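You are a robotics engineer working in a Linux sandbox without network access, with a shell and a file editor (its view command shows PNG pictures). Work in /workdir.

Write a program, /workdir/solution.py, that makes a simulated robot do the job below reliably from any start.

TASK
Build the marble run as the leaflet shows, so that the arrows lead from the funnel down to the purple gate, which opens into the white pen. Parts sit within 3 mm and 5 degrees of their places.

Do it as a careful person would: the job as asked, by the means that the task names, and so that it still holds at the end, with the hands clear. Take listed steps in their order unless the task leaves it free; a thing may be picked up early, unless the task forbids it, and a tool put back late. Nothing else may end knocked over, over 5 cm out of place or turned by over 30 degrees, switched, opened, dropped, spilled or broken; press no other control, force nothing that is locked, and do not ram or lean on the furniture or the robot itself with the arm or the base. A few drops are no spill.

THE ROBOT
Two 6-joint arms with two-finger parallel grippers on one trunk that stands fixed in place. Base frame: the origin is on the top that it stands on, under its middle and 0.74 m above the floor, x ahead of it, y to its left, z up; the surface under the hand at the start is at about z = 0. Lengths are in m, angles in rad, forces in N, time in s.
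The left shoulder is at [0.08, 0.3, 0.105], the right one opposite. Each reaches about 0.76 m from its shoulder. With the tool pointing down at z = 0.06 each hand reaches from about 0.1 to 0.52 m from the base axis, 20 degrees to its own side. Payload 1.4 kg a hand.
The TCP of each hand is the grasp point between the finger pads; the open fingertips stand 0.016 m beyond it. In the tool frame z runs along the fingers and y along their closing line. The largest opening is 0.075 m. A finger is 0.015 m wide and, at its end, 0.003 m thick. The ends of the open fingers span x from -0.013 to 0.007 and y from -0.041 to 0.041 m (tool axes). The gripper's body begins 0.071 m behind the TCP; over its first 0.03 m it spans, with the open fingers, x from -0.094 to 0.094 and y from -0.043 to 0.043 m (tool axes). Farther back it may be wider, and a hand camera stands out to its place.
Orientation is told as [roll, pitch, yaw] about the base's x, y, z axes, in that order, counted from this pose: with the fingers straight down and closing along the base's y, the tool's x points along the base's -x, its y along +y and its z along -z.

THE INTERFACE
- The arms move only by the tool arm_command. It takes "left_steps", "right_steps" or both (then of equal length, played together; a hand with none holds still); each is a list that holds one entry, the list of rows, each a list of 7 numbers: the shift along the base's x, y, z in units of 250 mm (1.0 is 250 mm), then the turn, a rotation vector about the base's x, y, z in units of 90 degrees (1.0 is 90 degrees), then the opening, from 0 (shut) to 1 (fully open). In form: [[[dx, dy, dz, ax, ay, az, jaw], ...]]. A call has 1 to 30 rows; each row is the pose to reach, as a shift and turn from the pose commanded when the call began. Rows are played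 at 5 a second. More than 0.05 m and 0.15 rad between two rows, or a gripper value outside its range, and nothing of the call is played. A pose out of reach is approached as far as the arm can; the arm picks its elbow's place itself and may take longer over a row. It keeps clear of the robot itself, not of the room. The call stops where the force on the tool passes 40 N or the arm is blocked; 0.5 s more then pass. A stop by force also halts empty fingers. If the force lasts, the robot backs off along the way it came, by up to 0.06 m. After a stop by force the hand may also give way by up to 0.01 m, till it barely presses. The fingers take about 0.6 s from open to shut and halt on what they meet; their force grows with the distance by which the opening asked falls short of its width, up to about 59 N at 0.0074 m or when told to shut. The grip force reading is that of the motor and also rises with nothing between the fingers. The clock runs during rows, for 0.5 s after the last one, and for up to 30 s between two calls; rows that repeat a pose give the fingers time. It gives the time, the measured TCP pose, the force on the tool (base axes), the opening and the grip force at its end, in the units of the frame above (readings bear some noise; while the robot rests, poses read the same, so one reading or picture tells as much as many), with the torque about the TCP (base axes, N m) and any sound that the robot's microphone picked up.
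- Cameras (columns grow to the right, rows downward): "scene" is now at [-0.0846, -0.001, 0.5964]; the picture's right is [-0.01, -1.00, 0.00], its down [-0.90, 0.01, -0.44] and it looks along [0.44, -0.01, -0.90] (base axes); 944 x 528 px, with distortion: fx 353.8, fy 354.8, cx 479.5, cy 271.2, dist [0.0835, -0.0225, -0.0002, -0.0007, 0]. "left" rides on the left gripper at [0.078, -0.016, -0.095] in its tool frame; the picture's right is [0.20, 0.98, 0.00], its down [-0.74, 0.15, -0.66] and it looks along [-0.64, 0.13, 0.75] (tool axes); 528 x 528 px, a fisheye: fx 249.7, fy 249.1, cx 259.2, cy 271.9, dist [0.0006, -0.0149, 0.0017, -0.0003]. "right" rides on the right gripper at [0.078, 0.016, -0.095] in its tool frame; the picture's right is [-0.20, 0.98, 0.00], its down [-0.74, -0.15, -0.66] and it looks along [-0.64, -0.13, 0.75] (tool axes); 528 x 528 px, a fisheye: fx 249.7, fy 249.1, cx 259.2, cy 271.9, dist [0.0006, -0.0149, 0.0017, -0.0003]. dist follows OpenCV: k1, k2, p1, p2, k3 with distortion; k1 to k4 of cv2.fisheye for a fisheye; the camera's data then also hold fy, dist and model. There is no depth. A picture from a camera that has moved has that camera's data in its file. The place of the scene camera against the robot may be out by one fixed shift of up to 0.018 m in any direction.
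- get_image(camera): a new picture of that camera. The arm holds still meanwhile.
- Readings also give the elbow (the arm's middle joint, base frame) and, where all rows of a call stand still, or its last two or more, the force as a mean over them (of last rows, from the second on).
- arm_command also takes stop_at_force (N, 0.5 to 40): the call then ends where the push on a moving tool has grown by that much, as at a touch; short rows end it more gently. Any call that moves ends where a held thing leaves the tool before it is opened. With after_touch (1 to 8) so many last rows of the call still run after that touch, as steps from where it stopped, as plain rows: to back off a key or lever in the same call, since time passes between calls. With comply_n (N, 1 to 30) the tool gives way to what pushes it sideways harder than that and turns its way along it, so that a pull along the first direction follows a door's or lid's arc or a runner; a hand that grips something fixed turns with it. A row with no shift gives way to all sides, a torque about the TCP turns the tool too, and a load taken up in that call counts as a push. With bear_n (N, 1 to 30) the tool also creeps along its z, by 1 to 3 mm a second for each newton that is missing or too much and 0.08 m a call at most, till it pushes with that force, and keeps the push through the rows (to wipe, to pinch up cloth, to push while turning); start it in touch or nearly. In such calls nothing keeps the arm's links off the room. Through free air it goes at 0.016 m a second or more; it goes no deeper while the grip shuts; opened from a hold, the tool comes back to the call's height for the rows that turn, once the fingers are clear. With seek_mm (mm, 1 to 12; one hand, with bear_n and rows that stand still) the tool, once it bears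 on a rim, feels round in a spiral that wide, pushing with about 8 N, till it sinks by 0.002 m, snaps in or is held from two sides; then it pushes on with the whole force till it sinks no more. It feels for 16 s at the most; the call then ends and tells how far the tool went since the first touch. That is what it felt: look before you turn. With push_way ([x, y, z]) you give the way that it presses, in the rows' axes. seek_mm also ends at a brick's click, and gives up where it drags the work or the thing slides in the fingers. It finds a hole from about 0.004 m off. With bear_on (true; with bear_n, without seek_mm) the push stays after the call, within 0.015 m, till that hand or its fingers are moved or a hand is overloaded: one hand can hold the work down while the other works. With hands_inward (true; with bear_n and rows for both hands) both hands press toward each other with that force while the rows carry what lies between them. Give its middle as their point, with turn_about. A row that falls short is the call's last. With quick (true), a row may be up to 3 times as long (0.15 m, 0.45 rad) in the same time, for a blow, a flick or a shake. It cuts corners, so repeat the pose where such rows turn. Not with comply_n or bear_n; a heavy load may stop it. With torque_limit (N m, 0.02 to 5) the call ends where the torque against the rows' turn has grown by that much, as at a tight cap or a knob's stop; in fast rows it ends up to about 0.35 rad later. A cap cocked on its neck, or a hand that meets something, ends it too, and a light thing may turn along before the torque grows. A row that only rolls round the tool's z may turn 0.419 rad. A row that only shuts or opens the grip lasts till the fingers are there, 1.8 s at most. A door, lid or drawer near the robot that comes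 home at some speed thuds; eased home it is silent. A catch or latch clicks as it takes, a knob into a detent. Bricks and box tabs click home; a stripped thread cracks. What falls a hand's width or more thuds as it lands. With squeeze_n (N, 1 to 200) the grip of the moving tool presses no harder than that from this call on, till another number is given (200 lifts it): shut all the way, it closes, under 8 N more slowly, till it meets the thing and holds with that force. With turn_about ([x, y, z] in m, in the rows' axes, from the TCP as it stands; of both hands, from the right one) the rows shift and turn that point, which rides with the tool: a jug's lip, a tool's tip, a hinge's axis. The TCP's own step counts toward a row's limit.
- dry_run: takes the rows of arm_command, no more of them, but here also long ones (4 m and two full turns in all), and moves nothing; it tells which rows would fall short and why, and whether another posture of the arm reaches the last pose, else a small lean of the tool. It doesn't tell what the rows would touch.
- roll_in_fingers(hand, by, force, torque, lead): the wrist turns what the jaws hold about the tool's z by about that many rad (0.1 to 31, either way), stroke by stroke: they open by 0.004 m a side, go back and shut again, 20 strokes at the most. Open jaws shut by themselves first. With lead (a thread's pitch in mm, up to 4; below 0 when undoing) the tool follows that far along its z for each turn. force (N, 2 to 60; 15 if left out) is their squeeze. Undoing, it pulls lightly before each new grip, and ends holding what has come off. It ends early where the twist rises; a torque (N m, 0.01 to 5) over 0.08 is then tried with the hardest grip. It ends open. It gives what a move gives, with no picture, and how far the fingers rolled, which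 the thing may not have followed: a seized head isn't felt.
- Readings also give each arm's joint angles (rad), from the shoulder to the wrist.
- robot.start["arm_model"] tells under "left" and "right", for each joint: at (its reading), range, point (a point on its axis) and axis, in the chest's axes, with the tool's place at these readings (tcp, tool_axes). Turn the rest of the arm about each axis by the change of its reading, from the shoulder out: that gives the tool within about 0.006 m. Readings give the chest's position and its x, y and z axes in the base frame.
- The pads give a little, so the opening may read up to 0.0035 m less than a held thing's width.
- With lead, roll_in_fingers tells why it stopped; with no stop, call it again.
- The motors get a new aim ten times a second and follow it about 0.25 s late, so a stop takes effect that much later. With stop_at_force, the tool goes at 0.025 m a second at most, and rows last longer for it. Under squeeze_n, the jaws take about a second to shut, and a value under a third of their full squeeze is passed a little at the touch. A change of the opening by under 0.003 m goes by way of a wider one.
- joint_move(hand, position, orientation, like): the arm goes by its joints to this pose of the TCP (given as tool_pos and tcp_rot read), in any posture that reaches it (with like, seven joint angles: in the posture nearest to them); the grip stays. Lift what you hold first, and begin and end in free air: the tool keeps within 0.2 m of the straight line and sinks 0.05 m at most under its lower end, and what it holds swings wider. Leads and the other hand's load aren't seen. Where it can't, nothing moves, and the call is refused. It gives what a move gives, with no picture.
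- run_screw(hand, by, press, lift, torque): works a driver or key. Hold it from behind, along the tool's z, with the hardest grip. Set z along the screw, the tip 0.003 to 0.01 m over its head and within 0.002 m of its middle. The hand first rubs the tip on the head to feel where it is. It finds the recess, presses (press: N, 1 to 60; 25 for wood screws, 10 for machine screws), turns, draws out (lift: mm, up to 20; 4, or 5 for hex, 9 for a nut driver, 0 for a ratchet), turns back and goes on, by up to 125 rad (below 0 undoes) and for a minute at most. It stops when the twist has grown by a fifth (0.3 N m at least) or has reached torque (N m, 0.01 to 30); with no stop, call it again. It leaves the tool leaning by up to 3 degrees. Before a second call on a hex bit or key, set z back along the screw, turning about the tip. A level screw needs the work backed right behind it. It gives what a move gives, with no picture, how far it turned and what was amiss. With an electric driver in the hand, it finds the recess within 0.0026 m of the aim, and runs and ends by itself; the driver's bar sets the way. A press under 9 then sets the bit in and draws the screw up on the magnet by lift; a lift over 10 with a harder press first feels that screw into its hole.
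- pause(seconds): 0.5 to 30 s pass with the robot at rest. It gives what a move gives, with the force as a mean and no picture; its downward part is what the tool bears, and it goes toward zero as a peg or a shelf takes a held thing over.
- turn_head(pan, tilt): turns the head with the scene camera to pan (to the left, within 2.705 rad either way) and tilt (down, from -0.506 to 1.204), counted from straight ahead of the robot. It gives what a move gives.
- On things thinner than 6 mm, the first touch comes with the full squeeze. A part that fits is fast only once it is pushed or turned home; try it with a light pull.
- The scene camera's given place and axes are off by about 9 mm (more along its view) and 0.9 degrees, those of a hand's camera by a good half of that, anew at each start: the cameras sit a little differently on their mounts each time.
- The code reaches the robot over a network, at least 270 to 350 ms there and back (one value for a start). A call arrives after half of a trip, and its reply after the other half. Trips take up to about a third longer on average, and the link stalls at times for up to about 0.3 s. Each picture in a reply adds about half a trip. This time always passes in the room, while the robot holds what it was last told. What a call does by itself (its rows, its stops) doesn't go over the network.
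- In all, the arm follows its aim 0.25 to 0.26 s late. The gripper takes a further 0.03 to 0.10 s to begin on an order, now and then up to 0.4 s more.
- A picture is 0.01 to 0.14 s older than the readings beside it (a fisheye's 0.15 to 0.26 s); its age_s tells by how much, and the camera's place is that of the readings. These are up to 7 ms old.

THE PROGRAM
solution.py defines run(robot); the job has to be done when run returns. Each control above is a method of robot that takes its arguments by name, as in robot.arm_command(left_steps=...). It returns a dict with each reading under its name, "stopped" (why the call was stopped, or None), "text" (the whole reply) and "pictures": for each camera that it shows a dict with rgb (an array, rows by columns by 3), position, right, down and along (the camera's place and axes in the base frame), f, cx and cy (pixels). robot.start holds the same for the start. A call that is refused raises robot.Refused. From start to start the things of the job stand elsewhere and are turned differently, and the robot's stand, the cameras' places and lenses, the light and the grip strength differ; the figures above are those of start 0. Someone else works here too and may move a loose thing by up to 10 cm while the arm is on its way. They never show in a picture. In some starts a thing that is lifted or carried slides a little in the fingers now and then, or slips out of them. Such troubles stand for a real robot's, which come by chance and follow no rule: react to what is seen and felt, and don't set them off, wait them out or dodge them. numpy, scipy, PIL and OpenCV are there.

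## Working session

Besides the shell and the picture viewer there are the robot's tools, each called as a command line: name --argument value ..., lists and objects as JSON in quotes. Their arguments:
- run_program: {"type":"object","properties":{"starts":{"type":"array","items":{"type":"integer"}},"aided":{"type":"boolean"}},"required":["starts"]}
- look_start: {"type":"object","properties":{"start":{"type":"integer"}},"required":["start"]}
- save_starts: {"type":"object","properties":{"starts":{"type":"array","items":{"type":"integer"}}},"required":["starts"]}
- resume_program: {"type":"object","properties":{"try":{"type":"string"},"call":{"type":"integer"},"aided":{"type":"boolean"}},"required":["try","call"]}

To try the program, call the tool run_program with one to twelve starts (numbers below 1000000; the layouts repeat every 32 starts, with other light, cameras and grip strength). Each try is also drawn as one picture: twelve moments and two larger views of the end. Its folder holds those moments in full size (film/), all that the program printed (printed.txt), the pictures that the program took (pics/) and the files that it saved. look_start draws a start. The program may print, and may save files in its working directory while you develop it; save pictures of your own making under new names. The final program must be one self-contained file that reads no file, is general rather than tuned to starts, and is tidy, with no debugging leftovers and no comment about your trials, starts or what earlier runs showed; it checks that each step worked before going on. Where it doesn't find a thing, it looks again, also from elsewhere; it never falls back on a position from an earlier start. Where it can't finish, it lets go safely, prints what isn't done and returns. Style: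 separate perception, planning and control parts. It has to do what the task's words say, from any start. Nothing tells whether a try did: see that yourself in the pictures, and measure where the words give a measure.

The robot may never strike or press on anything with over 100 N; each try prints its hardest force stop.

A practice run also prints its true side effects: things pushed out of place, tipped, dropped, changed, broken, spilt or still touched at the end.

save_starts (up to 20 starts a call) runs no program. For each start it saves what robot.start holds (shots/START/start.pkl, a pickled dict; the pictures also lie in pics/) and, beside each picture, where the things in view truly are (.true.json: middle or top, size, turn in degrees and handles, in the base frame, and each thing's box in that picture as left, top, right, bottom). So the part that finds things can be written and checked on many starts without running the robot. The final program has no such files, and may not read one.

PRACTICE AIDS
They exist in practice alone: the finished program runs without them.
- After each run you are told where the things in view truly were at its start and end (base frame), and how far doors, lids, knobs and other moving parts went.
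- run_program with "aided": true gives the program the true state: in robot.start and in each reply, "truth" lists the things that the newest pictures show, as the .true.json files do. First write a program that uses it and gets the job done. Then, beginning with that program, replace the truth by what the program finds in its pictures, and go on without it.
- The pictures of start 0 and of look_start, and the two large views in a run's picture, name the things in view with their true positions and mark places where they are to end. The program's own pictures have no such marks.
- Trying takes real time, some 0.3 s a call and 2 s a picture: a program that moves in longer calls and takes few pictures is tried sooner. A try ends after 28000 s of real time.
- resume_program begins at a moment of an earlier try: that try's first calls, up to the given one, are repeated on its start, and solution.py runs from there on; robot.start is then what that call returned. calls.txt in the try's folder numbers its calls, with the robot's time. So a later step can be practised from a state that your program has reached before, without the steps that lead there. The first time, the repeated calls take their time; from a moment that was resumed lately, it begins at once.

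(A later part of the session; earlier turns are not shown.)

```bash
cd /workdir/dev; cat src/50_plan.py
```

```text
# ======================================================================================
# Planning
# ======================================================================================

TILTS = np.arange(-50, 61, 10) * DEG  # about the closing line; positive lowers the camera
FLAT_TILTS = np.r_[70:181:10, -170:-59:10] * DEG  # for parts that lie, and for far slots high up
AROUND = np.arange(24) * 15 * DEG


def grasp_pose(yaw, tilt, height, along=0.0):
    """A hand pose in a thing's axes, with the pads' middle on the thing's middle line."""
    return upright(along, 0, height, yaw) @ frame(axis_turn(1, -np.asarray(tilt))) @ frame(place=(0, 0, PAD))


def tip_depth(tilt):
    """How far the fingertips' lower corner lies under the pads' middle."""
    return 9.8 * MM * np.cos(tilt) + 6.2 * MM * abs(np.sin(tilt))


@dataclass(frozen=True)
class Way:
    """How a hand comes to a part and leaves it."""
    spare: float        # opening beyond the part's width
    back: float         # straight run along the hand's axis
    table_lift: float   # straight rise of the part over the table
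    tower_lift: float   # and over its slot
    cost: float

    def opening(self, width):
        return min(width + self.spare, FULL_OPENING)

    def entry(self, hold):
        return hold @ frame(place=(0, 0, self.back))

    def lift(self, on_tower):
        return (self.tower_lift if on_tower else self.table_lift) * UP


WAYS = (Way(30 * MM, 60 * MM, 55 * MM, 34 * MM, 0.0), Way(30 * MM, 28 * MM, 15 * MM, 19 * MM, 1.5),
        Way(14 * MM, 28 * MM, 15 * MM, 19 * MM, 3.0))


@dataclass
class Grasps:
    """Ways to hold a kind of part. Those in one row differ only by a turn that the part does not show."""
    poses: np.ndarray
    widths: np.ndarray
    costs: np.ndarray
    makeshift: np.ndarray  # at the very top: from any side, but less good for pressing the part home

    @classmethod
    def of(cls, kind):
        if kind.round:
            firm = [(AROUND, 0, 0)]
        elif len(kind.sockets) == 2:
            firm = [([yaw], along * MM, abs(along) / 30) for yaw in (0, np.pi) for along in (0, -18, 18)]
        else:
            firm = [([(yaw + aside) * DEG], 0, 0.7 * (yaw == 0) + (aside / 45) ** 2)
                    for yaw in (0, 180) for aside in (-40, -20, 0, 20, 40)]
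        rows = [(grasp_pose(np.array(yaws), tilt, kind.grip_height, along), kind.grip_width, cost, False, tilt)
                for yaws, along, cost in firm for tilt in (*TILTS, 45 * DEG, *FLAT_TILTS)]
        rows += [(grasp_pose(yaws, tilt, kind.top_grip_floor + tip_depth(tilt), along), kind.top_grip_width, 3.0, True, tilt)
                 for yaws in ([AROUND] if kind.round else AROUND[:, None]) for along in kind.sockets
                 for tilt in (*TILTS, *FLAT_TILTS[:3])]
        part = Room([(kind.blocks, np.eye(4))])
        poses, widths, costs, makeshift, tilts = map(np.array, zip(*(row for row in rows if cls.fits(part, row[0][0], row[1]))))
        return cls(poses, widths, costs + 1.5 * (tilts - 15 * DEG) ** 2, makeshift)

    @staticmethod
    def fits(part, pose, width):
        """Whether a hand at that pose touches the part with nothing but its pads, even if it is a little off."""
        fingers = finger_balls(width)
        balls = np.r_[HAND_BALLS, [NOMINAL_CAMERA_BALL], fingers[fingers[:, 0] > 50 * MM]]
        skin = carry(pose, np.concatenate([FINGERS[side].points[::2] + [0, side * (width / 2 + MM), 0] for side in (1, -1)]))
        skin = np.concatenate([skin + error * np.cross(pose[:3, 1], UP) - 1.5 * MM * UP for error in (-5 * MM, 5 * MM)])
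        return part.gaps(carry(pose, balls[:, :3]), balls[:, 3]).min() > 5 * MM and part.gaps(skin).min() > -MM / 2

    def __getitem__(self, rows):
        return Grasps(*(column[rows] for column in vars(self).values()))


@dataclass
class Move:
    """One carry: a hand takes a thing with a grasp and sets it down at goal, in a slot or on the table.

    With no goal, any free place on the table will do.
    """
    hand: Hand
    thing: Thing
    grasp: np.ndarray
    width: float
    goal: np.ndarray
    slot: Slot
    cost: float


def by_cost(move):
    return move.cost


def cheapest(moves):
    return min((move for move in moves if np.isfinite(move.cost)), key=by_cost, default=None)


class Planner:
    RELAY_COST = 3.0      # of setting a part down and taking it anew
    MAKESHIFT_COST = 7.0  # of seating a part with a makeshift grasp
    PERCH_COST = 12.0     # of using the tower to set a part down in passing
    SHUT_IN_COST = 6.0    # a part that will cost more to take is moved while that is easy
    LEEWAY = 0.8          # the share of the reserves that a plan may use up if there is no other
    RELEASE_LEANS = np.array([0, 25, 90, 135]) * DEG
    PATH_MARGINS = (28 * MM, 16 * MM, 8 * MM)
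    LEVERS = np.array([0.45, 0.45, 0.35, 0.25, 0.2, 0.12])  # travel of the hand per rad of each joint

    def __init__(self, world):
        self.world = world
        self.grasps = {kind: Grasps.of(kind) for kind in PARTS.values()}
        self.keep_out = {name: Room([([block], np.eye(4)) for block in keep_out(SIDE[name])]) for name in HANDS}
        self.failures = []  # hand and pose of grasps that did not work
        self.outlooks = {}  # part: where it was, and what it will cost to take it there when its last slot is due

    def room(self, hand, *but, storeys=0):
        """What a hand must keep clear of, with the other arm parked, and with so many storeys taken as built."""
        room = Room([(thing.kind.blocks, thing.pose) for thing in self.world.things
                     if thing not in but and not isinstance(thing.parent, Hand)]
                    + [(slot.kind.blocks, self.world.board.pose @ slot.on_board) for slot in design_slots() if slot.storey < storeys])
        for block in ROBOT_BLOCKS:
            room.add([block])
        for other in self.world.hands.values():
            if other is not hand:
                room.add([(x, y, 0, 0, r, z - r, z + r) for x, y, z, r in other.balls(PARKED, FULL_OPENING) / MM])
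                room.add([(80, 300 * SIDE[other.name], 0, 0, 45, 60, 250)])
        return room

    def clearance(self, hand, joints, opening, room, load=None, table_allowance=0.0):
        """The least gap to the room, the table, the walls at its sides, the upper arm and the keep-out."""
        balls = hand.balls(joints, opening, load)
        centres, radii = balls[..., :3], balls[..., 3]
        right, left = self.world.table_y
        gaps = np.minimum.reduce([room.gaps(centres, radii), centres[..., 1] - radii - right,
                                  left + 0.15 - centres[..., 1] - radii,
                                  centres[..., 2] - radii + table_allowance * (radii < 6 * MM)])
        shoulder, elbow = (hand.links(joints)[..., joint, None, :3, 3] for joint in (1, 2))
        reach, way = centres[..., len(ARM_BALLS):, :] - shoulder, elbow - shoulder
        share = np.clip((reach * way).sum(-1) / (way * way).sum(-1), 0, 1)
        own = length(reach - share[..., None] * way) - radii[..., len(ARM_BALLS):] - UPPER_ARM_RADIUS
        fingers = finger_balls(opening)
        barred = self.keep_out[hand.name].gaps(carry(hand.read_pose(joints), fingers[:, :3]), fingers[:, 3])
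        return np.minimum.reduce([gaps.min(-1), own.min(-1), barred.min(-1) + 2 * MM])

    @staticmethod
    def posture_cost(joints, leeway=0.0):
        """Grows near the joints' limits, at full stretch and with a wrist bent aside; inf beyond."""
        margin = np.minimum(joints - JOINT_LOW, JOINT_HIGH - joints).min(-1)
        elbow, aside, roll = joints[..., 2], joints[..., 4], joints[..., 5]
        cost = 2.5 * ramp(margin, 0.25, 0.05) ** 2 + 3 * ramp(elbow, -0.6, -1.15) ** 2 + 0.8 * aside ** 2 + 0.08 * roll ** 2
        within = (margin > 0.06 - 0.04 * leeway) & (elbow > -1.15 - 0.08 * leeway) & (np.abs(aside) < 1.1 + 0.1 * leeway)
        return np.where(within, cost, np.inf)

    def _rate_way(self, hand, holds, width, way, on_tower, room, leeway):
        entries = way.entry(holds)
        joints = hand.solve(np.stack([holds, (holds + entries) / 2, entries, shifted(holds, way.lift(on_tower))]))
        costs = self.posture_cost(joints, leeway).max(0) + way.cost
        usable = np.isfinite(costs)
        if usable.any():
            gaps = self.clearance(hand, joints[:, usable], way.opening(width), room, table_allowance=13 * MM).min(0)
            costs[usable] += np.where(gaps > (2 - 2.5 * leeway) * MM, 5 * ramp(gaps, 18 * MM, 2 * MM) ** 2, np.inf)
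        return costs

    def rate(self, hand, holds, width, on_tower, room, leeway=0.0):
        """The cost of each hand pose as a place to take or leave a part, and the best of the WAYS there.

        Plans keep some reserve to the limits; a leeway of 1 gives it up.
        """
        costs, ways = np.full(holds.shape[:-2], np.inf), np.zeros(holds.shape[:-2], int)
        least = np.where(lean_of(holds) < 85 * DEG, self.posture_cost(hand.solve(holds), leeway), np.inf)
        for index, way in enumerate(WAYS):
            worth = least + way.cost < costs
            if worth.any():
                trial = self._rate_way(hand, holds[worth], width, way, on_tower, room, leeway)
                ways[worth] = np.where(trial < costs[worth], index, ways[worth])
                costs[worth] = np.minimum(trial, costs[worth])
        for failed in (pose for failed_hand, pose in self.failures if failed_hand is hand):
            alike = ramp(np.abs(holds[..., :3, :3] - failed[:3, :3]).max((-1, -2)), 1.0, 0.0)
            costs += (length(holds[..., :3, 3] - failed[:3, 3]) < 25 * MM) * (0.7 + 2.0 * alike)
        return costs, ways

    def best_hold(self, hand, thing, holds, width, on_tower):
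        """Of some hand poses at a part, the best with its way, or None; the first is preferred."""
        costs, ways = self.rate(hand, holds, width, on_tower, self.room(hand, thing), leeway=1.0)
        best = (costs + 0.4 * (np.arange(len(costs)) > 0)).argmin()
        return (holds[best], WAYS[ways[best]]) if np.isfinite(costs[best]) else None

    def _stations(self, thing, grasps, poses, leeway, room_of=None, storeys=0):
        """Costs (part's poses, hands, rows, columns) of holding a part with these grasps at these poses."""
        costs = np.full((len(poses), len(HANDS), *grasps.poses.shape[:2]), np.inf)
        on_tower = poses[:, 2, 3] > FIRST_FOOT / 2
        for side, hand in enumerate(self.world.hands.values()):
            room = self.room(hand, *(room_of or [thing]), storeys=storeys)
            for width, high in itertools.product(set(grasps.widths), set(on_tower)):
                rows, places = np.flatnonzero(grasps.widths == width), np.flatnonzero(on_tower == high)
                for batch in np.array_split(places, 1 + len(places) * len(rows) * costs.shape[3] // 6000):
                    holds = poses[batch, None, None] @ grasps.poses[rows]
                    costs[batch[:, None], side, rows] = self.rate(hand, holds, width, high, room, leeway)[0]
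        return costs + grasps.costs[:, None] / 2

    def _free_spots(self, thing, count):
        """Poses on the table, clear of everything else, where a part may be set down in passing."""
        kind, (right, left), random = thing.kind, self.world.table_y, np.random.default_rng(len(self.failures))
        x, y, turn = np.array(list(itertools.product(
            np.arange(0.12, 0.5, 0.04), np.arange(max(right + 0.12, -0.6), min(left - 0.12, 0.6), 0.04),
            [0] if kind.round else AROUND[::2]))).T
        spots = upright(x, y, 0, random.choice(AROUND, len(x)) if kind.round else turn)
        skin = kind.shape.points[::len(kind.shape.points) // 40]
        gaps = self.room(self.world.hands["left"], thing).gaps(carry(spots, skin)).min(1)
        costs = 2 * ramp(gaps, 45 * MM, 15 * MM)
        order = np.argsort(costs + 2.5 * np.abs(y) + random.uniform(0, 1, len(spots)))
        order = order[gaps[order] > 15 * MM][:count]
        return spots[order], costs[order]

    def _move(self, thing, grasps, take, leave, goals, slots, further):
        """The best carry, from the costs of taking, of leaving at each goal and of what follows there."""
        total = take.min(-1) + leave.min(-1) + further[:, None, None]
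        goal, side, row = np.unravel_index(total.argmin(), total.shape)
        grasp = grasps.poses[row, take[side, row].argmin()]
        end = goals[goal] @ grasps.poses[row, leave[goal, side, row].argmin()] @ inverse(grasp)
        return Move(self.world.hands[HANDS[side]], thing, grasp, grasps.widths[row], end, slots[goal], total.min())

    def _ends(self, thing, slot, leeway):
        grasps, goal = self.grasps[thing.kind], self.world.board.pose @ slot.on_board
        take, leave = self._stations(thing, grasps, np.array([thing.pose, goal]), leeway)
        return grasps, goal, take, leave + self.MAKESHIFT_COST * grasps.makeshift[:, None]

    def _direct(self, thing, slot, leeway):
        grasps, goal, take, leave = self._ends(thing, slot, leeway)
        return self._move(thing, grasps, take, leave[None], [goal], [slot], np.zeros(1))

    def _relayed(self, thing, slot, perches, leeway):
        """The best carry to a spot from which the part gets to the slot in one or two more.

        Perches are free spigots: there the hand can lie flatter than on the table.
        """
        grasps, _, take, leave = self._ends(thing, slot, leeway)
        jitter, rows = np.random.default_rng(0).uniform(0, 2, len(grasps.costs)), set(np.argsort(grasps.costs)[:6])
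        for costs in (*take.min(-1), *leave.min(-1)):
            rows |= {row for row in np.argsort(costs + jitter)[:20] if np.isfinite(costs[row])}
        rows = sorted(rows)
        grasps, take, leave = grasps[rows], take[:, rows], leave[:, rows]
        spots, costs = self._free_spots(thing, 50 if thing.kind.round else 220)
        slots = [None] * len(spots) + perches
        spots = np.array([*spots, *(self.world.board.pose @ perch.on_board for perch in perches)])
        costs = self.RELAY_COST + np.r_[costs, [self.PERCH_COST] * len(perches)]
        at_spots = self._stations(thing, grasps, spots, leeway)
        between = at_spots.min(-1)
        at_once = costs + (between + leave.min(-1)).min((1, 2))
        onward = np.minimum(leave.min(-1), (between + at_once[:, None, None]).min(0))
        return self._move(thing, grasps, take, at_spots, spots, slots, costs + (between + onward).min((1, 2)))

    def _removal(self, thing, leeway):
        """The best way to pick a part up that is only to be set down upright on a free place."""
        grasps = self.grasps[thing.kind]
        take = self._stations(thing, grasps, thing.pose[None], leeway)[0] + grasps.costs[:, None] / 2
        side, row, column = np.unravel_index(take.argmin(), take.shape)
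        return Move(self.world.hands[HANDS[side]], thing, grasps.poses[row, column], grasps.widths[row], None, None, take.min())

    def _clearings(self, thing, leeway):
        """Carries that take away a loose neighbour, if the part can be grasped without its neighbours."""
        grasps, loose = self.grasps[thing.kind], self.world.loose_parts()
        take = self._stations(thing, grasps, thing.pose[None], leeway, loose)[0]
        side, row, column = np.unravel_index(take.argmin(), take.shape)
        if np.isinf(take.min()):
            return []
        hand = self.world.hands[HANDS[side]]
        balls = hand.balls(hand.solve(thing.pose @ grasps.poses[row, column]), FULL_OPENING)
        return [self._removal(other, leeway) for other in loose if other is not thing
                and Room([(other.kind.blocks, other.pose)]).gaps(balls[:, :3], balls[:, 3]).min() < 10 * MM]

    def _endangered(self, loose):
        """Parts that are easy to take now but that the growing tower would shut in."""
        for thing in loose:
            if thing not in self.outlooks or length(thing.pose[:3, 3] - self.outlooks[thing][0]) > 15 * MM:
                due = max(slot.storey for slot in design_slots() if slot.kind is thing.kind)
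                costs = self._stations(thing, self.grasps[thing.kind], thing.pose[None], 0.0, loose, due + 1)
                self.outlooks[thing] = thing.pose[:3, 3], costs.min()
        return [thing for thing in loose if self.outlooks[thing][1] > self.SHUT_IN_COST
                and self._removal(thing, self.LEEWAY).cost < min(self.outlooks[thing][1], 20) - self.RELAY_COST]

    def _toward(self, slot, things, perches, leeway):
        """The best carry of one of these things toward a slot, or None."""
        fallen = [thing for thing in things if thing.fallen]
        things = [thing for thing in things if not thing.fallen]
        moves = [self._removal(thing, leeway) for thing in fallen] + [self._direct(thing, slot, leeway) for thing in things]
        if min(map(by_cost, moves), default=0) > self.RELAY_COST + 2.5:
            easiest = sorted(things, key=lambda thing: self._removal(thing, leeway).cost)[:2]
            moves += [self._relayed(thing, slot, perches, leeway) for thing in easiest]
        return cheapest(moves)

    def _next(self, slots, leeway):
        world, loose = self.world, self.world.loose_parts()
        ahead = Room([(slot.kind.blocks, world.board.pose @ slot.on_board) for slot in slots])
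        in_the_way = [thing for thing in loose if ahead.gaps(carry(thing.pose, thing.kind.shape.points)).min() < 8 * MM]
        in_the_way, moves = in_the_way or self._endangered(loose)[:1], []
        for slot in slots:
            perches = [Slot(slot.kind, other.storey, other.pegs) for other in slots
                       if other is not slot and other.storey and len(other.pegs) == len(slot.pegs) == 1 and not in_the_way]
            things = [thing for thing in in_the_way or loose if thing.kind is slot.kind]
            moves += filter(None, [self._toward(slot, things, perches, leeway)])
        if in_the_way:
            return cheapest(moves if len(in_the_way) == 1 else []) or cheapest(self._removal(thing, leeway) for thing in in_the_way)
        return cheapest(move for move in moves if move.slot not in (None, *slots)) or cheapest(moves)

    def next_move(self, slots):
        """The best carry toward filling one of the slots, or None. One that needs a perch goes first."""
        wanted = [thing for thing in self.world.loose_parts() if thing.kind in [slot.kind for slot in slots]]
        for leeway in (0.0, self.LEEWAY):
            if move := (self._next(slots, leeway)
                        or cheapest(move for thing in wanted for move in self._clearings(thing, leeway))):
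                return move
        return None

    def unloading(self, hand, thing):
        """The carry that sets a held part down on the table, or None.

        If the hold does not allow it upright, it is set down so that it tips upright, or else on its side.
        """
        kind, grasp, width, room = thing.kind, inverse(thing.local), hand.width + PAD_GIVE, self.room(hand, thing, storeys=len(DESIGN))
        spots, spot_costs = self._free_spots(thing, 400)
        rolls = axis_turn(2, AROUND if len(kind.sockets) == 1 else (0, np.pi))
        for turns in [axis_turn(0, lean) @ rolls for lean in self.RELEASE_LEANS] + [thing.local[None, :3, :3]]:
            rests = np.array([kind.resting(turn) for turn in turns])
            rests = rests[lean_of(rests @ grasp) < 62 * DEG]
            goals = spots[:, None] @ rests[::1 if kind.round else 1 + len(rests) // 6]
            costs = spot_costs[:, None] + self.rate(hand, goals @ grasp, width, False, room, 0.5)[0]
            if np.isfinite(costs).any():
                return Move(hand, thing, grasp, width, goals.reshape(-1, 4, 4)[costs.argmin()], None, costs.min())
        return None

    def vantage(self, hand, point, distance, margin, shunned):
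        """Joints from which the hand's camera sees a point, if possible not from the shunned places; or None."""
        yaw, tilt, back, aside = np.array(list(itertools.product(
            AROUND, np.arange(-40, 61, 10) * DEG, distance * np.array([1, 1.4, 2, 3]), (0, -1, 1)))).T
        poses = frame(place=point) @ grasp_pose(yaw, tilt, 0.0) @ upright(-0.15 * back, aside * (0.07 + 0.4 * back), back)
        joints = hand.solve(poses)
        costs = self.posture_cost(joints) + back / distance + (tilt + 10 * DEG) ** 2 + 1.5 * np.abs(aside)
        usable = np.isfinite(costs)
        costs[usable] += np.where(self.clearance(hand, joints[usable], FULL_OPENING, self.room(hand)) > margin, 0, np.inf)
        sides = unit((poses @ hand.camera.local)[:, :3, 3] - point)
        for eye in shunned:
            costs += 4 * ramp(length(sides - unit(eye - point)), 0.8, 0.0)
        return joints[costs.argmin()] if np.isfinite(costs.min()) else None

    def route(self, hand, goal, opening, load=None):
        """Rows of joints that lead the arm to goal clear of everything; or None."""
        room = self.room(hand, load)
        ends = np.array([hand.joints, goal])
        end_gaps, end_places = self.clearance(hand, ends, opening, room, load), hand.links(ends)[:, -1, :3, 3]

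        def leg(start, end):
            joints = np.linspace(start, end, 2 + int(np.abs(end - start) @ self.LEVERS / 0.008))
            from_ends = length(hand.links(joints)[:, -1, None, :3, 3] - end_places)
            return joints, self.clearance(hand, joints, opening, room, load), (end_gaps + 0.15 * from_ends).min(1)

        nodes = self._waypoints(hand, ends)
        nodes = np.r_[ends, nodes[self.clearance(hand, nodes, opening, room, load) > np.minimum(end_gaps.min(), 0.02)]]
        legs = {}
        for margin in self.PATH_MARGINS:
            lengths = length((nodes[:, None] - nodes) * self.LEVERS) + 0.05
            for _ in range(700):
                previous = dijkstra(lengths, indices=1, return_predecessors=True)[1]
                if previous[0] < 0:
                    break
                path = [0]
                while path[-1] != 1:
                    path.append(previous[path[-1]])
                for pair in zip(path, path[1:]):
                    if pair not in legs:
                        legs[pair] = leg(*nodes[list(pair)])
                    _, gaps, at_hand = legs[pair]
                    if (gaps < np.minimum(margin, at_hand) - 3 * MM).any():
                        lengths[pair] = lengths[pair[::-1]] = 0
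                        break
                else:
                    return np.concatenate([self._paced(hand, *legs[pair][:2]) for pair in zip(path, path[1:])])
        return None

    def _waypoints(self, hand, ends):
        """Postures above the two ends, beside them, between them and scattered about."""
        poses = hand.links(ends)[:, -1]
        raised = [hand.solve(shifted(poses, height * UP)) for height in (0.04, 0.09, 0.16)]
        raised += [hand.solve(poses @ frame(place=(0, 0, back))) for back in (0.05, 0.11)]
        raised += [ends + share * (PARKED - ends) * [0, 1, 1, 1, 1, 0] for share in (0.15, 0.3, 0.55, 1.0)]
        random = np.random.default_rng(0)
        between = ends[0] + random.uniform(0, 1, (50, 1)) * (ends[1] - ends[0])
        between += random.uniform(0, 0.7, (50, 1)) * (PARKED - between) * [0, 1, 1, 1, 1, 0] + random.normal(0, 0.15, (50, 6))
        swung = [postures + [swing, 0, 0, 0, 0, 0] for postures in (ends, raised[0], raised[-1]) for swing in (-0.5, -0.2, 0.2, 0.5)]
        nodes = np.concatenate(raised + swung + [np.mean(raised, 1), between, [PARKED]])
        return nodes[np.minimum(nodes - JOINT_LOW, JOINT_HIGH - nodes).min(1) > 0.03]

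    def _paced(self, hand, joints, gaps):
        """Thins a leg out to rows: short ones near things and at its ends, where the lagging arm cuts corners."""
        poses = hand.links(joints)[:, -1]
        travel = length(np.diff(carry(poses, MM * np.array([[0, 0, 0], [-90, 0, 90], [90, 0, 90]])), axis=0)).max(1)
        turn = Rotation.from_matrix(poses[1:, :3, :3] @ np.swapaxes(poses[:-1, :3, :3], 1, 2)).magnitude()
        done = np.cumsum(travel)
        stride = np.minimum.reduce([0.010 + 0.6 * np.maximum(gaps[1:], 0), 0.016 + 0.7 * np.minimum(done, done[-1] - done)])
        time = np.r_[0, np.cumsum(np.maximum(travel / np.minimum(stride, 0.044), turn / 0.13) + 1e-9)]
        shares = np.interp(np.linspace(0, time[-1], 2 + int(time[-1]))[1:], time, np.linspace(0, 1, len(joints)))
        return joints[0] + shares[:, None] * (joints[-1] - joints[0])
```

```bash
cd /workdir/dev; cat t5.py hook.py tt.py; ls /workdir/runs | tail -20; ls /workdir/runs/025_start48 | head -30; cat /workdir/runs/025_start48/printed.txt | tail -20
```

```text
"""t5.py RUN lo hi: timeline of arm moves, looks and setbacks"""
from replay import *
import builtins
run,lo,hi=sys.argv[1],int(sys.argv[2]),int(sys.argv[3]);D='-d' in sys.argv
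r=Fake(run);job=Job(r);w=job.world;play=Arm._play
def who(): 
    f=[];k=2
    while len(f)<2:
        n=sys._getframe(k).f_code.co_name;k+=1
        if n not in('follow','straight','reach','look','p2','fit2','travel'): f.append(n)
        if n=='run': break
    return '/'.join(f)
def p2(self,aims):
    try: play(self,aims)
    finally:
        if r.i>=lo and r.i<=hi and '-l' not in sys.argv:
            h=self.hand;o=self.readings
            print(r.i,h.name[0],who(),len(aims),'P',h.pose[:3,3]/MM,'F',np.round(o[h.name+'_force']),'q',h.joints.round(2).tolist() if '-q' in sys.argv else '','w%.1f'%(h.width/MM),o['stopped'] or '',[l[:200] for l in o['text'].split('\n') if any(x in l for x in('sound','heard','reach','meet','thud'))] or '')
    if r.i>hi: raise End
Arm._play=p2
fit=World.fit
def fit2(self,s):
    if r.i>hi: raise End
    fit(self,s)
    if r.i>=lo:
        cam=[k for k,v in w.cameras.items() if v is s.camera][0]
        if cam!='scene':
            near=sorted([t for t in s.shown if s.shown[t]>0],key=lambda t:length(t.pose[:3,3]-s.camera.parent.pose[:3,3]))[:2]
            e={t:(d,y) for t,d,y in errors(w,r.truth,near)}
            print(r.i,'  look',who(),' '.join(f"{t.kind.name[:3]}:{s.support[t]:.2f}/{s.shown[t]}"+(f"{e[t][0]}{e[t][1]:.0f}" if t in e else '') for t in near))
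        else: print(r.i,'  scene',len(w.things),' '.join(f"{t.kind.name[:3]}:{s.support[t]:.2f}/{s.shown[t]}" for t in s.shown if s.support[t]<.5 and s.shown[t]>5))
        if D: cv2.imwrite(f'/workdir/v/r{r.i}.jpg',draw(w,s,2))
    return s
World.fit=fit2
nm=Planner.next_move
def nm2(self,slots):
    m=nm(self,slots)
    if r.i>=lo and m: print(r.i,'MOVE',m.hand.name,m.thing.kind.name,m.thing.pose[:3,3]/MM,'->',m.slot or m.goal[:3,3]/MM,'tilt %.0f cost %.1f'%(np.arctan2(m.grasp[2,0],m.grasp[2,2])/DEG,m.cost))
    return m
Planner.next_move=nm2
si=Setback.__init__
def si2(self,*a): si(self,*a);builtins.print(r.i,'SETBACK',*a)
Setback.__init__=si2
_p=print
def print(*a,**k):
    if not str(a[0]).startswith('Setback'): _p(*a,**k)
np.set_printoptions(precision=1)
try: job.run()
except End as e: print('end',e)


# ---- development hook ----
import pickle as _pk, time as _tm, traceback as _tb
_run=run
class _Rec:
    def __init__(s,r): s._r=r;s.start=r.start;s.Refused=r.Refused;s._f=open('log.pkl','wb');s._n=0;s._put('start',{},r.start)
    def _put(s,name,k,out):
        o=dict(out)
        if 'pictures' in o: o['pictures']={c:{a:b for a,b in p.items() if a!='rgb'} for c,p in o['pictures'].items()}
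        _pk.dump((name,k,o),s._f);s._f.flush()
    def __getattr__(s,name):
        def call(**k):
            try: out=getattr(s._r,name)(**k)
            except s.Refused as e: s._put(name,k,{'refused':str(e)});raise
            s._put(name,k,out);return out
        return call
def run(robot):
    try: _run(_Rec(robot))
    except Exception: print(_tb.format_exc()[-900:])
    print('cpu',round(_tm.process_time()))
"""tt.py RUN name lo hi: truth of a thing over calls"""
from replay import *
d,L=load(sys.argv[1]);last={}
for i,(n,k,o) in enumerate(L):
    if not int(sys.argv[3])<=i<=int(sys.argv[4]): continue
    for t in o.get('truth') or []:
        if sys.argv[2] in t['name']:
            c=tuple(t['centre'])+(t['yaw'],t['tilt'])
            if c not in last: print(i,n[:3],t['name'],*c, o.get('time'));last[c]=1
019_start9
020_start24
021_start24
022_start24
023_start5
023_start7
024_start10
024_start11
024_start13
024_start20
024_start24
024_start25
025_start44
025_start46
025_start48
025_start49
025_start50
025_start51
025_start53
025_start54
calls.txt
film
film.png
log.pkl
pics
printed.txt
solution.py
Setback: the right arm stopped short: stopped in row 20 (right hand): the held thing left the tool; the commanded pose is now the measured one.
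Not done: red chute on B-C in storey 5, tube on A in storey 5, roof on A in storey 6, roof on C in storey 6, funnel on B in storey 6
cpu 524
```

```bash
cd /workdir/dev; cat src/60_control.py; (time python3 t5.py 25_48 0 900 -l > /tmp/t48.txt 2>&1); grep -n -E "MOVE|SETBACK" /tmp/t48.txt | head -80
```

```text
# ======================================================================================
# Control
# ======================================================================================

class Setback(Exception):
    """A step did not go as planned; the job looks again and goes on from what it sees."""


def miss(pose, goal):
    """How far a pose is from a goal, with a turn counted at the distance of a part's end."""
    step = pose_step(pose, goal)
    return np.hypot(length(step[:3]), 60 * MM * length(step[3:]))


class Arm:
    """Moves one arm, allowing for its soft and sticky joints."""
    STILL = 0.4e-3  # joint changes below this are not worth making
    URGE = 0.02     # the most by which a joint is aimed beyond its usual lag

    def __init__(self, robot, hand):
        self.robot, self.hand = robot, hand
        self.readings = robot.start
        self.aimed = tool_pose(robot.start, hand.name)
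        self.in_step = False  # whether aimed is exactly what the robot holds as its command
        self.opening = FULL_OPENING
        self.way = np.zeros(6)  # in which each joint moved last

    def _note(self, readings):
        self.readings = readings
        self.hand.moved_to(tool_pose(readings, self.hand.name))
        self.hand.width = readings[self.hand.name + "_grip_width"]

    def get_in_step(self):
        """In free air, makes the present pose the commanded one."""
        if not self.in_step:
            name = self.hand.name
            place, turn, joints = (list(self.readings[name + key]) for key in ("_tool_pos", "_tcp_rot", "_joint angles"))
            self.aimed = tool_pose(self.readings, name)
            self._note(self.robot.joint_move(hand=name, position=place, orientation=turn, like=joints))
            self.in_step = True

    def rest(self):
        """Lets the arm and the fingers come to rest after a mishap, which may also have changed its command."""
        self._note(self.robot.pause(seconds=0.5))
        self.in_step = False

    def _play(self, aims):
        """Plays poses as rows, with more in between where they lie too far apart."""
        poses = [self.aimed]
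        for aim in aims:
            start, step = poses[-1], pose_step(poses[-1], aim)
            count = 1 + int(max(length(step[:3]) / 0.048, length(step[3:]) / 0.145))
            poses += [stepped(start, step * (i + 1) / count) for i in range(count)]
        for first in range(1, len(poses), 30):
            batch = poses[first:first + 30]
            rows = [[*(pose_step(self.aimed, pose) / np.repeat([0.25, np.pi / 2], 3)).tolist(), self.opening / FULL_OPENING]
                    for pose in batch]
            self._note(self.robot.arm_command(**{self.hand.name + "_steps": [rows]}))
            self.aimed = batch[-1]
            if self.readings["stopped"] or any(words in self.readings["text"] for words in ("out of reach", "would meet")):
                self.aimed, self.in_step = tool_pose(self.readings, self.hand.name), False
                self.way = np.zeros(6)
                raise Setback(f"the {self.hand.name} arm stopped short: {self.readings['stopped'] or 'out of reach'}")

    def follow(self, path, push=np.zeros(3), extra=0.0):
        """Leads the arm along rows of joint readings, aiming extra beyond them; push is a force to end with."""
        joints, aims = self.hand.joints, []
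        for row in path:
            moving = np.abs(row - joints) > self.STILL
            self.way, joints = np.where(moving, np.sign(row - joints), self.way), np.where(moving, row, joints)
            aims.append(row + self.way * FRICTION_LAG + extra)
        if push.any():
            links = self.hand.links(path[-1])
            give = joint_twists(links).T @ np.r_[push, np.cross(links[-1, :3, 3], push)] / STIFFNESS
            aims += [aims[-1] + share * give for share in (0.5, 1.0)]
        self._play(self.hand.read_pose(np.array(aims + aims[-1:])))

    def straight(self, *goals, stride=15 * MM, push=np.zeros(3), extra=0.0):
        """Takes the hand in straight lines through some true poses."""
        hand, poses = self.hand, []
        for start, goal in zip((hand.pose, *goals), goals):
            step, count = pose_step(start, goal), 1 + int(miss(start, goal) / stride)
            poses += [stepped(start, step * (i + 1) / count) for i in range(count)]
        path = hand.solve(np.array(poses))
        if not (np.minimum(path - JOINT_LOW, JOINT_HIGH - path) > 0).all():
            raise Setback(f"the {hand.name} hand cannot go straight to its aim")
        self.follow(path + hand.slack - np.clip(hand.slack - (path - hand.joints), -BACKLASH, BACKLASH), push, extra)

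    def reach(self, goal, tolerance, tries=4):
        """Goes straight to a true pose, and again while it is not there, urging the joints that fell short."""
        extra = np.zeros(6)
        for leniency in 1.3 ** np.arange(tries):
            if miss(self.hand.pose, goal) > leniency * tolerance:
                self.straight(goal, extra=extra)
                short = self.hand.solve(goal) - self.hand.joints
                extra = np.clip(extra + 0.6 * short, -self.URGE, self.URGE) * (short * self.way > 0)

    def relax(self):
        """Takes the push off whatever the hand touches, without moving it."""
        self.way = np.zeros(6)
        self.follow([self.hand.joints])

    def set_opening(self, opening):
        if abs(opening - self.opening) > 3 * MM:
            self.opening = opening
            self._play([self.aimed])


22:50 MOVE right tube [  93.5 -503.4    0. ] -> tube on A in storey 1 tilt 0 cost 0.6
25:59 SETBACK the right arm stopped short: stopped in row 20 (right hand): the held thing left the tool; the commanded pose is now the measured one
32:70 MOVE right tube [156.8  94.3   0. ] -> tube on B in storey 1 tilt 10 cost 0.6
36:80 SETBACK the board is not to be seen where it was
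real	0m28.997s
user	0m29.606s
sys	0m0.497s
```

```bash
cd /workdir/dev; cat /tmp/t48.txt; cat replay.py; head -100 /workdir/runs/025_start48/calls.txt | cut -c1-150 | tail -50
```

```text
8   scene 15 
11   scene 15 
11   scene 16 
13   scene 16 
15   scene 16 
19   scene 16 
23   look look_at/calibrate boa:0.65/397[ 4.9 -2.8 -0. ]-1 tub:0.96/27[ 3.1 -3.5 -0.6]-97
25   look look_at/scout tub:0.88/140[ 5.  -1.7 -0.6]-115 tub:0.94/128[ 5.9 -2.1 -0.6]-15
27   look look_at/scout red:0.91/344[ 3.  -4.6 -0.6]-0 gre:0.87/279[ 3.3 -5.5 -0.6]180
29   look look_at/scout tub:1.00/114[ 3.7 -5.3 -0.6]165 roo:1.00/50[ 3.5 -5.5 -0.8]144
31   look look_at/scout 
33   look look_at/scout 
36   look look_at/scout boa:0.87/276[ 0.2 -4.9  0. ]-1 red:0.86/191[ 0.4 -4.6 -0.6]-0
38   look look_at/scout red:0.95/304[-0.9 -5.9 -0.6]-1 gre:0.84/194[-0.5 -7.5 -0.6]180
40   look look_at/scout boa:0.89/179[-2.5 -6.1  0. ]-1 tub:0.92/122[-4.7 -7.3 -0.6]-97
42   look look_at/scout blu:0.93/273[-5.6 -6.7 -0.6]-1 gat:0.78/104[ 2.1 -3.8 -0.6]138
44   look look_at/scout gat:0.91/123[ 2.2 -3.8 -0.6]138 blu:0.90/139[-5.5 -6.8 -0.6]-1
44   look complete/scout tub:0.97/125[-5.5 -4.5 -0.6]-130 gat:0.90/123[ 2.2 -3.8 -0.6]138
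47   look look_at/inspect gat:0.92/166[ 2.3 -3.8 -0.6]138 tub:0.97/135[-5.4 -4.5 -0.6]-130
47   look inspect/find_heading gat:0.98/171[-4.  -5.7 -0.6]-1 tub:0.97/134[-5.3 -4.5 -0.6]-130
50   scene 17 
50 MOVE right tube [  93.5 -503.4    0. ] -> tube on A in storey 1 tilt 0 cost 0.6
52   look take/advance tub:0.96/176[-4.8 -4.5 -0.6]-130 gat:0.88/40[-3.4 -5.5 -0.6]-0
58   look check_load/take tub:0.85/189[-4.5 -4.1  0.5]-130 gat:0.79/34[-3.4 -5.5 -0.6]0
59 SETBACK the right arm stopped short: stopped in row 20 (right hand): the held thing left the tool; the commanded pose is now the measured one
Setback: the right arm stopped short: stopped in row 20 (right hand): the held thing left the tool; the commanded pose is now the measured one.
65   scene 16 
65   scene 17 
68   look look_at/close_look tub:0.88/134[-3.8 -5.7 -0.2]180 tub:0.94/120[-4.3 -6.7 -0.6]-97
68   look complete/examine tub:0.88/134[-3.8 -5.7 -0.2]180 tub:0.89/135[-3.5 -5.8 -1. ]180
70   scene 17 
70 MOVE right tube [156.8  94.3   0. ] -> tube on B in storey 1 tilt 10 cost 0.6
72   look take/advance tub:0.89/167[-1.3 -4.9 -0.6]-115 tub:0.90/127[-0.3 -5.2 -0.6]-14
78   look check_load/take tub:0.79/175[-1.3 -5.5 -0.2]-115 red:0.93/302[-1.5 -5.5 -0.6]-1
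80   look check_load/bring tub:0.54/101[-2.1 -5.9 -5.8]-119 boa:0.02/197[-2.4 -5.5 -0. ]-1
80 SETBACK the board is not to be seen where it was
Setback: the board is not to be seen where it was.
end diverges at 81: pause vs arm_command
"""replay.py RUN [first last] [-d]: runs the current code on a try's recorded replies."""
from lib import *
class End(BaseException): pass
def load(run):
    a=str(run).split('_');d=glob.glob(f'/workdir/runs/{int(a[0]):03d}_'+('start'+a[1] if a[1:] else '*'))[0];f=open(d+'/log.pkl','rb');L=[]
    while True:
        try: L.append(pickle.load(f))
        except Exception: break
    return d,L
class Fake:
    class Refused(Exception): pass
    def __init__(s,run):
        s.d,s.L=load(run);s.i=0;s.files=sorted(f for f in glob.glob(s.d+'/pics/*.png') if '/000_' not in f)
        s.start=s.L[0][2];s.truth=s.start.get('truth')
        for c,p in s.start['pictures'].items(): p['rgb']=cv2.imread(f'{s.d}/pics/000_{c}.png')[...,::-1]
    def __getattr__(s,name):
        def call(**k):
            s.i+=1
            if s.i>=len(s.L): raise End('log ends')
            n,kk,o=s.L[s.i]
            if n!=name or k.get('camera')!=kk.get('camera'): raise End(f'diverges at {s.i}: {name} vs {n}')
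            if 'refused' in o: raise s.Refused(o['refused'])
            if n=='get_image': o=dict(o);o['pictures']={k['camera']:dict(o['pictures'][k['camera']],rgb=cv2.imread(s.files.pop(0))[...,::-1])}
            s.truth=o.get('truth',s.truth);s.out=o
            return o
        return call
def errors(w,truth,things):
    out=[]
    for t in things:
        c=[x for x in truth or [] if NAMES.get(x['name']) is t.kind]
        if not c or t.kind is LEAFLET: continue
        mid=carry(t.pose,t.kind.shape.middle[None])[0];x=min(c,key=lambda x:length(mid-x['centre']));d=(mid-x['centre'])/MM
        if length(d)<40: out.append((t,d,wrap(yaw_of(t.pose)-x['yaw']*DEG)/DEG))
    return out
if __name__=='__main__':
    a=[x for x in sys.argv[1:] if x[0]!='-'];r=Fake(a[0]);lo,hi=(int(a[1]),int(a[2])) if len(a)>2 else (0,9999);job=Job(r);w=job.world
    fit=World.fit
    def fit2(self,sight):
        if r.i>hi: raise End('done')
        t0=time.time();fit(self,sight)
        if r.i>=lo:
            cam=[k for k,v in w.cameras.items() if v is sight.camera][0];who=sys._getframe(2).f_code.co_name
            E=errors(w,r.truth,[t for t in w.things if sight.shown.get(t,0)>12])
            near=sorted([t for t in sight.shown if sight.shown[t]>12],key=lambda t:length(t.pose[:3,3]-(sight.camera.parent.pose if cam!='scene' else sight.camera.pose)[:3,3]))
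            e={t:(d,y) for t,d,y in E}
            txt=' '.join(f"{t.kind.name[:3]}:{sight.support[t]:.2f}"+(f"{e[t][0].round(1)}"+(f"{e[t][1]:.0f}" if not t.kind.round else '') if t in e else '') for t in near[:2 if cam!='scene' else 0])
            weak=' '.join(f"{t.kind.name[:3]}:{sight.support[t]:.2f}" for t in near[2 if cam!='scene' else 0:] if sight.support[t]<.55)
            print(r.i,cam[0],who[:9],txt,'| n',len(near),'err',np.mean([d for _,d,_ in E],0).round(1) if E else '',('weak '+weak) if weak else '')
            if '-d' in sys.argv: cv2.imwrite(f'/workdir/v/r{r.i}.jpg',draw(w,sight,2))
        return sight
    World.fit=fit2
    jh=World.judge_heading
    def jh2(self,s,t):
        m=jh(self,s,t)
        if r.i>=lo: print('   heading',t.kind.name,round(m),t.heading_known,(t.doubt[5]/DEG).round(1))
        return m
    World.judge_heading=jh2
    try: job.run()
    except End as e: print(e)
    except Setback as e: print('Setback',r.i,e)
51 136.9 s arm_command
52 137.3 s get_image
53 138.8 s arm_command
54 140.7 s arm_command
55 141.9 s arm_command
56 143.8 s arm_command
57 145.7 s arm_command
58 146.1 s get_image
59 151.2 s arm_command
60 152.5 s pause
61 153.9 s pause
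62 158.8 s arm_command
63 159.8 s joint_move
64 161.0 s joint_move
65 161.3 s get_image
66 164.7 s arm_command
67 169.3 s arm_command
68 169.6 s get_image
69 176.1 s arm_command
70 176.5 s get_image
71 186.6 s arm_command
72 186.9 s get_image
73 189.2 s arm_command
74 190.4 s arm_command
75 191.6 s arm_command
76 193.4 s arm_command
77 195.2 s arm_command
78 195.6 s get_image
79 200.5 s arm_command
80 200.8 s get_image
81 203.1 s arm_command
82 203.4 s get_image
83 206.5 s arm_command
84 208.2 s arm_command
85 209.4 s arm_command
86 209.8 s get_image
87 211.4 s arm_command
88 212.6 s arm_command
89 214.7 s arm_command
90 215.0 s get_image
91 220.3 s arm_command
92 220.7 s get_image
93 227.6 s arm_command
94 228.0 s get_image
95 229.6 s arm_command
96 229.9 s get_image
97 232.3 s arm_command
98 234.0 s arm_command
99 235.8 s arm_command
100 236.2 s get_image
```

```bash
cd /workdir/runs/025_start48; ls pics | wc -l; ls pics/*.png | wc -l; ls pics/*.png | head -60 | tr '\n' ' '; ls pics/*.png | tail -5; grep -c get_image calls.txt; cd /workdir/dev; diff <(cat src/*.py) <(cat src_run25/*.py) && echo same; df -h /workdir | tail -1
```

```text
1054
527
pics/000_left.png pics/000_right.png pics/000_scene.png pics/010_scene.png pics/014_scene.png pics/016_scene.png pics/018_scene.png pics/023_scene.png pics/029_left.png pics/032_left.png pics/034_left.png pics/037_left.png pics/039_left.png pics/042_left.png pics/046_right.png pics/049_right.png pics/052_right.png pics/054_right.png pics/057_right.png pics/061_right.png pics/065_scene.png pics/068_right.png pics/075_right.png pics/083_scene.png pics/086_right.png pics/089_scene.png pics/092_right.png pics/098_right.png pics/1000_right.png pics/1006_right.png pics/1008_scene.png pics/1010_right.png pics/1014_right.png pics/1016_right.png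 pics/101_right.png pics/1022_right.png pics/1024_scene.png pics/1026_right.png pics/1031_right.png pics/1033_right.png pics/1039_right.png pics/103_right.png pics/1041_scene.png pics/1043_right.png pics/1048_right.png pics/1050_right.png pics/1056_right.png pics/1058_scene.png pics/1060_right.png pics/1065_right.png pics/1067_right.png pics/1073_right.png pics/1075_scene.png pics/1077_right.png pics/107_right.png pics/1082_right.png pics/1084_right.png pics/1090_right.png pics/1092_scene.png pics/1094_right.png pics/982_right.png
pics/988_right.png
pics/990_scene.png
pics/992_right.png
pics/998_right.png
524
same
/dev/vda        252G  4.2G   77G   6% /
```

```bash
cd /workdir/dev; python3 - <<'E'
s=open('replay.py').read()
s=s.replace("s.files=sorted(f for f in glob.glob(s.d+'/pics/*.png') if '/000_' not in f)","s.files=sorted((f for f in glob.glob(s.d+'/pics/*.png') if '/000_' not in f),key=lambda f:int(f.split('/')[-1].split('_')[0]))")
open('replay.py','w').write(s)
E
(time python3 t5.py 25_48 0 800 -l > /tmp/t48.txt 2>&1); grep -n -E "MOVE|SETBACK|end" /tmp/t48.txt | head -80
```

```text
22:50 MOVE right tube [  93.5 -503.4    0. ] -> tube on A in storey 1 tilt 0 cost 0.6
25:59 SETBACK the right arm stopped short: stopped in row 20 (right hand): the held thing left the tool; the commanded pose is now the measured one
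32:70 MOVE right tube [156.8  94.3   0. ] -> tube on B in storey 1 tilt 10 cost 0.6
40:92 MOVE left tube [330.1 239.3   0. ] -> tube on A in storey 1 tilt 30 cost 0.8
49:114 MOVE right gate [ 224.5 -405.3   -0. ] -> gate on C in storey 1 tilt 0 cost 1.1
72:151 MOVE right tube [ 440.3 -393.8   -0. ] -> tube on A in storey 2 tilt 20 cost 0.0
80:172 MOVE right blue chute [ 376.8 -495.4    0. ] -> blue chute on B-C in storey 2 tilt 10 cost 0.2
91:199 MOVE right tube [175.  183.9   0. ] -> tube on C in storey 3 tilt 30 cost 0.2
99:223 MOVE left green chute [441.1  65.2  -0. ] -> [440.   0.   0.] tilt 20 cost 3.4
105:240 MOVE right green chute [439.6  -0.1  -0. ] -> green chute on A-B in storey 3 tilt 20 cost 0.1
116:267 MOVE left tube [614.9  39.2   0. ] -> tube on B in storey 4 tilt 45 cost 0.9
126:294 MOVE right yellow chute [ 514.1 -632.6    0. ] -> [120. -40.   0.] tilt 40 cost 9.7
132:313 MOVE left yellow chute [120.3 -42.5  -0. ] -> yellow chute on C-A in storey 4 tilt 45 cost 2.7
161:    if r.i>=lo and m: print(r.i,'MOVE',m.hand.name,m.thing.kind.name,m.thing.pose[:3,3]/MM,'->',m.slot or m.goal[:3,3]/MM,'tilt %.0f cost %.1f'%(np.arctan2(m.grasp[2,0],m.grasp[2,2])/DEG,m.cost))
real	1m31.315s
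user	1m30.927s
sys	0m0.855s
```

```bash
cd /workdir/dev; sed -i "s/m.slot or m.goal\[:3,3\]\/MM/m.slot or (None if m.goal is None else m.goal[:3,3]\/MM)/" t5.py; (time python3 t5.py 25_48 320 480 -l > /tmp/t48.txt 2>&1); cat /tmp/t48.txt | cut -c1-170 | head -70
```

```text
59 SETBACK the right arm stopped short: stopped in row 20 (right hand): the held thing left the tool; the commanded pose is now the measured one
Setback: the right arm stopped short: stopped in row 20 (right hand): the held thing left the tool; the commanded pose is now the measured one.
321   look check_load/take yel:0.74/134[-1.3 -5.5 -0.7]-0 gre:0.97/53[-2.2 -6.2 -1. ]-1
323   look check_load/bring yel:0.77/134[-2.6 -6.  -1.3]-0 gre:0.83/153[-2.2 -6.3 -1. ]-1
325   look check_load/lower_on yel:0.80/134[-2.2 -6.6 -1.5]-1 gre:0.85/155[-2.2 -6.3 -1. ]-1
327   look check_load/lower_on yel:0.81/134[-2.1 -6.  -1.6]-1 gre:0.86/155[-2.2 -6.3 -1. ]-1
329   look check_load/lower_on yel:0.80/134[-2.  -6.4 -1.8]-1 gre:0.84/146[-2.2 -6.4 -1. ]-1
333   look lower_on/seat yel:0.81/135[-2.6 -6.5 -1.5]-1 gre:0.89/170[-2.2 -6.4 -1. ]-1
337   look check_seat/seat yel:0.85/252[-2.3 -6.8 -1.2]-1 gre:0.95/184[-2.3 -6.6 -1. ]-1
339   scene 17 
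342   look look_at/inspect red:0.98/319[-1.1 -4.9 -0.6]-1 gre:0.95/37[-2.2 -6.6 -1. ]-1
342   look inspect/find_heading red:0.98/319[-1.1 -5.  -0.6]-1 gre:0.95/37[-2.1 -6.6 -1. ]-1
344   scene 17 
344 MOVE right tube [ 331.6 -379.    21.9] -> None tilt 90 cost 2.6
347   look take/advance tub:0.88/169[-2.9 -6.6 -0.5]180 tub:1.00/28[-2.  -7.5 -0.8]-15
353   look check_load/take tub:0.94/214[-2.4 -6.8 -0.9]179 gat:0.68/64[-1.7 -6.8 -1.1]0
355   look check_load/bring tub:0.92/215[-4.5 -4.5  0. ]180 fun:1.00/12[-5.8 -5.  -0. ]-6
361   look put_down/unload tub:0.99/164[-4.9 -4.2 -0.4]-180 fun:0.90/19[-6.3 -5.4 -0. ]-6
363   scene 17 
363 MOVE right tube [ 188.5 -578.5   21.5] -> None tilt 90 cost 2.6
365   look take/advance tub:1.00/166[-4.8 -4.2 -0.4]-180 fun:0.99/25[-6.1 -5.4 -0. ]-6
369   look check_load/take tub:0.91/216[-4.6 -4.3  1.1]179
371   look check_load/bring tub:0.93/218[-4.5 -4.2 -0. ]-180 fun:0.85/20[-6.1 -5.4 -0. ]-6
377   look put_down/unload tub:0.98/165[-3.9 -4.2 -0.6]-180 fun:0.91/23[-5.4 -5.2 -0. ]-6
379   scene 17 
379 MOVE right tube [ 185.9 -580.1   21.3] -> None tilt 90 cost 2.6
381   look take/advance tub:1.00/168[-3.9 -4.5 -0.6]-180 fun:0.92/28[-5.4 -5.2 -0. ]-6
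386   look check_load/take tub:0.91/218[-4.  -4.3  0.2]179
388   look check_load/bring tub:0.91/218[-3.7 -3.5  0.3]179 fun:0.92/15[-5.4 -5.2 -0. ]-6
394   look put_down/unload tub:0.98/170[-3.9 -4.2 -0.2]-180 fun:0.95/21[-5.3 -5.4 -0. ]-6
396   scene 17 
396 MOVE right tube [ 186.8 -579.1   21.7] -> None tilt 90 cost 2.6
398   look take/advance tub:1.00/167[-4.  -4.3 -0.2]-180 fun:0.91/28[-5.3 -5.4 -0. ]-6
403   look check_load/take tub:0.93/214[-4.2 -4.1  0.8]179
405   look check_load/bring tub:0.94/214[-3.6 -3.7  0.6]-180 fun:0.93/15[-5.3 -5.4 -0. ]-6
411   look put_down/unload tub:0.98/168[-3.8 -4.5 -0.4]-180 fun:0.89/20[-5.2 -5.5 -0. ]-6
413   scene 17 
413 MOVE right tube [ 186.9 -577.5   21.6] -> None tilt 90 cost 2.6
415   look take/advance tub:0.99/168[-4.  -4.7 -0.4]-180 fun:0.92/25[-5.2 -5.5 -0. ]-6
420   look check_load/take tub:0.87/232[-3.  -4.   0.7]179
422   look check_load/bring tub:0.87/230[-3.7 -3.4  0.2]179 fun:0.98/16[-5.2 -5.5 -0. ]-6
428   look put_down/unload tub:0.98/169[-4.  -4.8 -0.4]-180 fun:0.85/21[-5.4 -5.7 -0. ]-6
430   scene 17 
430 MOVE right tube [ 187.7 -577.7   21.7] -> None tilt 90 cost 2.6
432   look take/advance tub:0.99/166[-4.4 -5.1 -0.4]-180 fun:0.79/24[-5.4 -5.7 -0. ]-6
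436   look check_load/take tub:0.89/232[-4. -5.  1.]-180
438   look check_load/bring tub:0.90/232[-3.8 -4.2  0.8]179 fun:1.00/15[-5.4 -5.7 -0. ]-6
444   look put_down/unload tub:0.96/165[-3.5 -4.1 -0.6]-180 fun:0.76/21[-4.2 -5.2 -0. ]-6
446   scene 17 
446 MOVE right tube [ 181.3 -582.9   21.4] -> None tilt 90 cost 2.6
448   look take/advance tub:0.99/165[-3.6 -4.3 -0.6]-180 fun:0.96/27[-4.2 -5.3 -0. ]-6
453   look check_load/take tub:0.89/221[-2.8 -4.4  0.8]180
455   look check_load/bring tub:0.90/218[-2.3 -3.6  0.7]180 fun:1.00/15[-4.2 -5.2 -0. ]-6
461   look put_down/unload tub:0.99/171[-3.3 -4.3 -0.3]-180 fun:0.85/20[-4.5 -5.5 -0. ]-6
463   scene 17 
463 MOVE right tube [ 189.  -576.5   21.8] -> None tilt 90 cost 2.6
465   look take/advance tub:0.98/169[-3.2 -4.4 -0.3]-180 fun:1.00/25[-4.4 -5.4 -0. ]-6
469   look check_load/take tub:0.90/228[-2.6 -4.   0.1]179
471   look check_load/bring tub:0.89/227[-3.  -3.6  0.8]179 fun:0.80/17[-4.4 -5.4 -0. ]-6
477   look put_down/unload tub:0.98/169[-4.  -3.8 -0.2]180 fun:0.95/21[-4.4 -5.5 -0. ]-6
479   scene 17 
479 MOVE right tube [ 187.4 -580.1   21.8] -> None tilt 90 cost 2.6
end 
real	2m10.566s
user	2m10.539s
sys	0m1.182s
```

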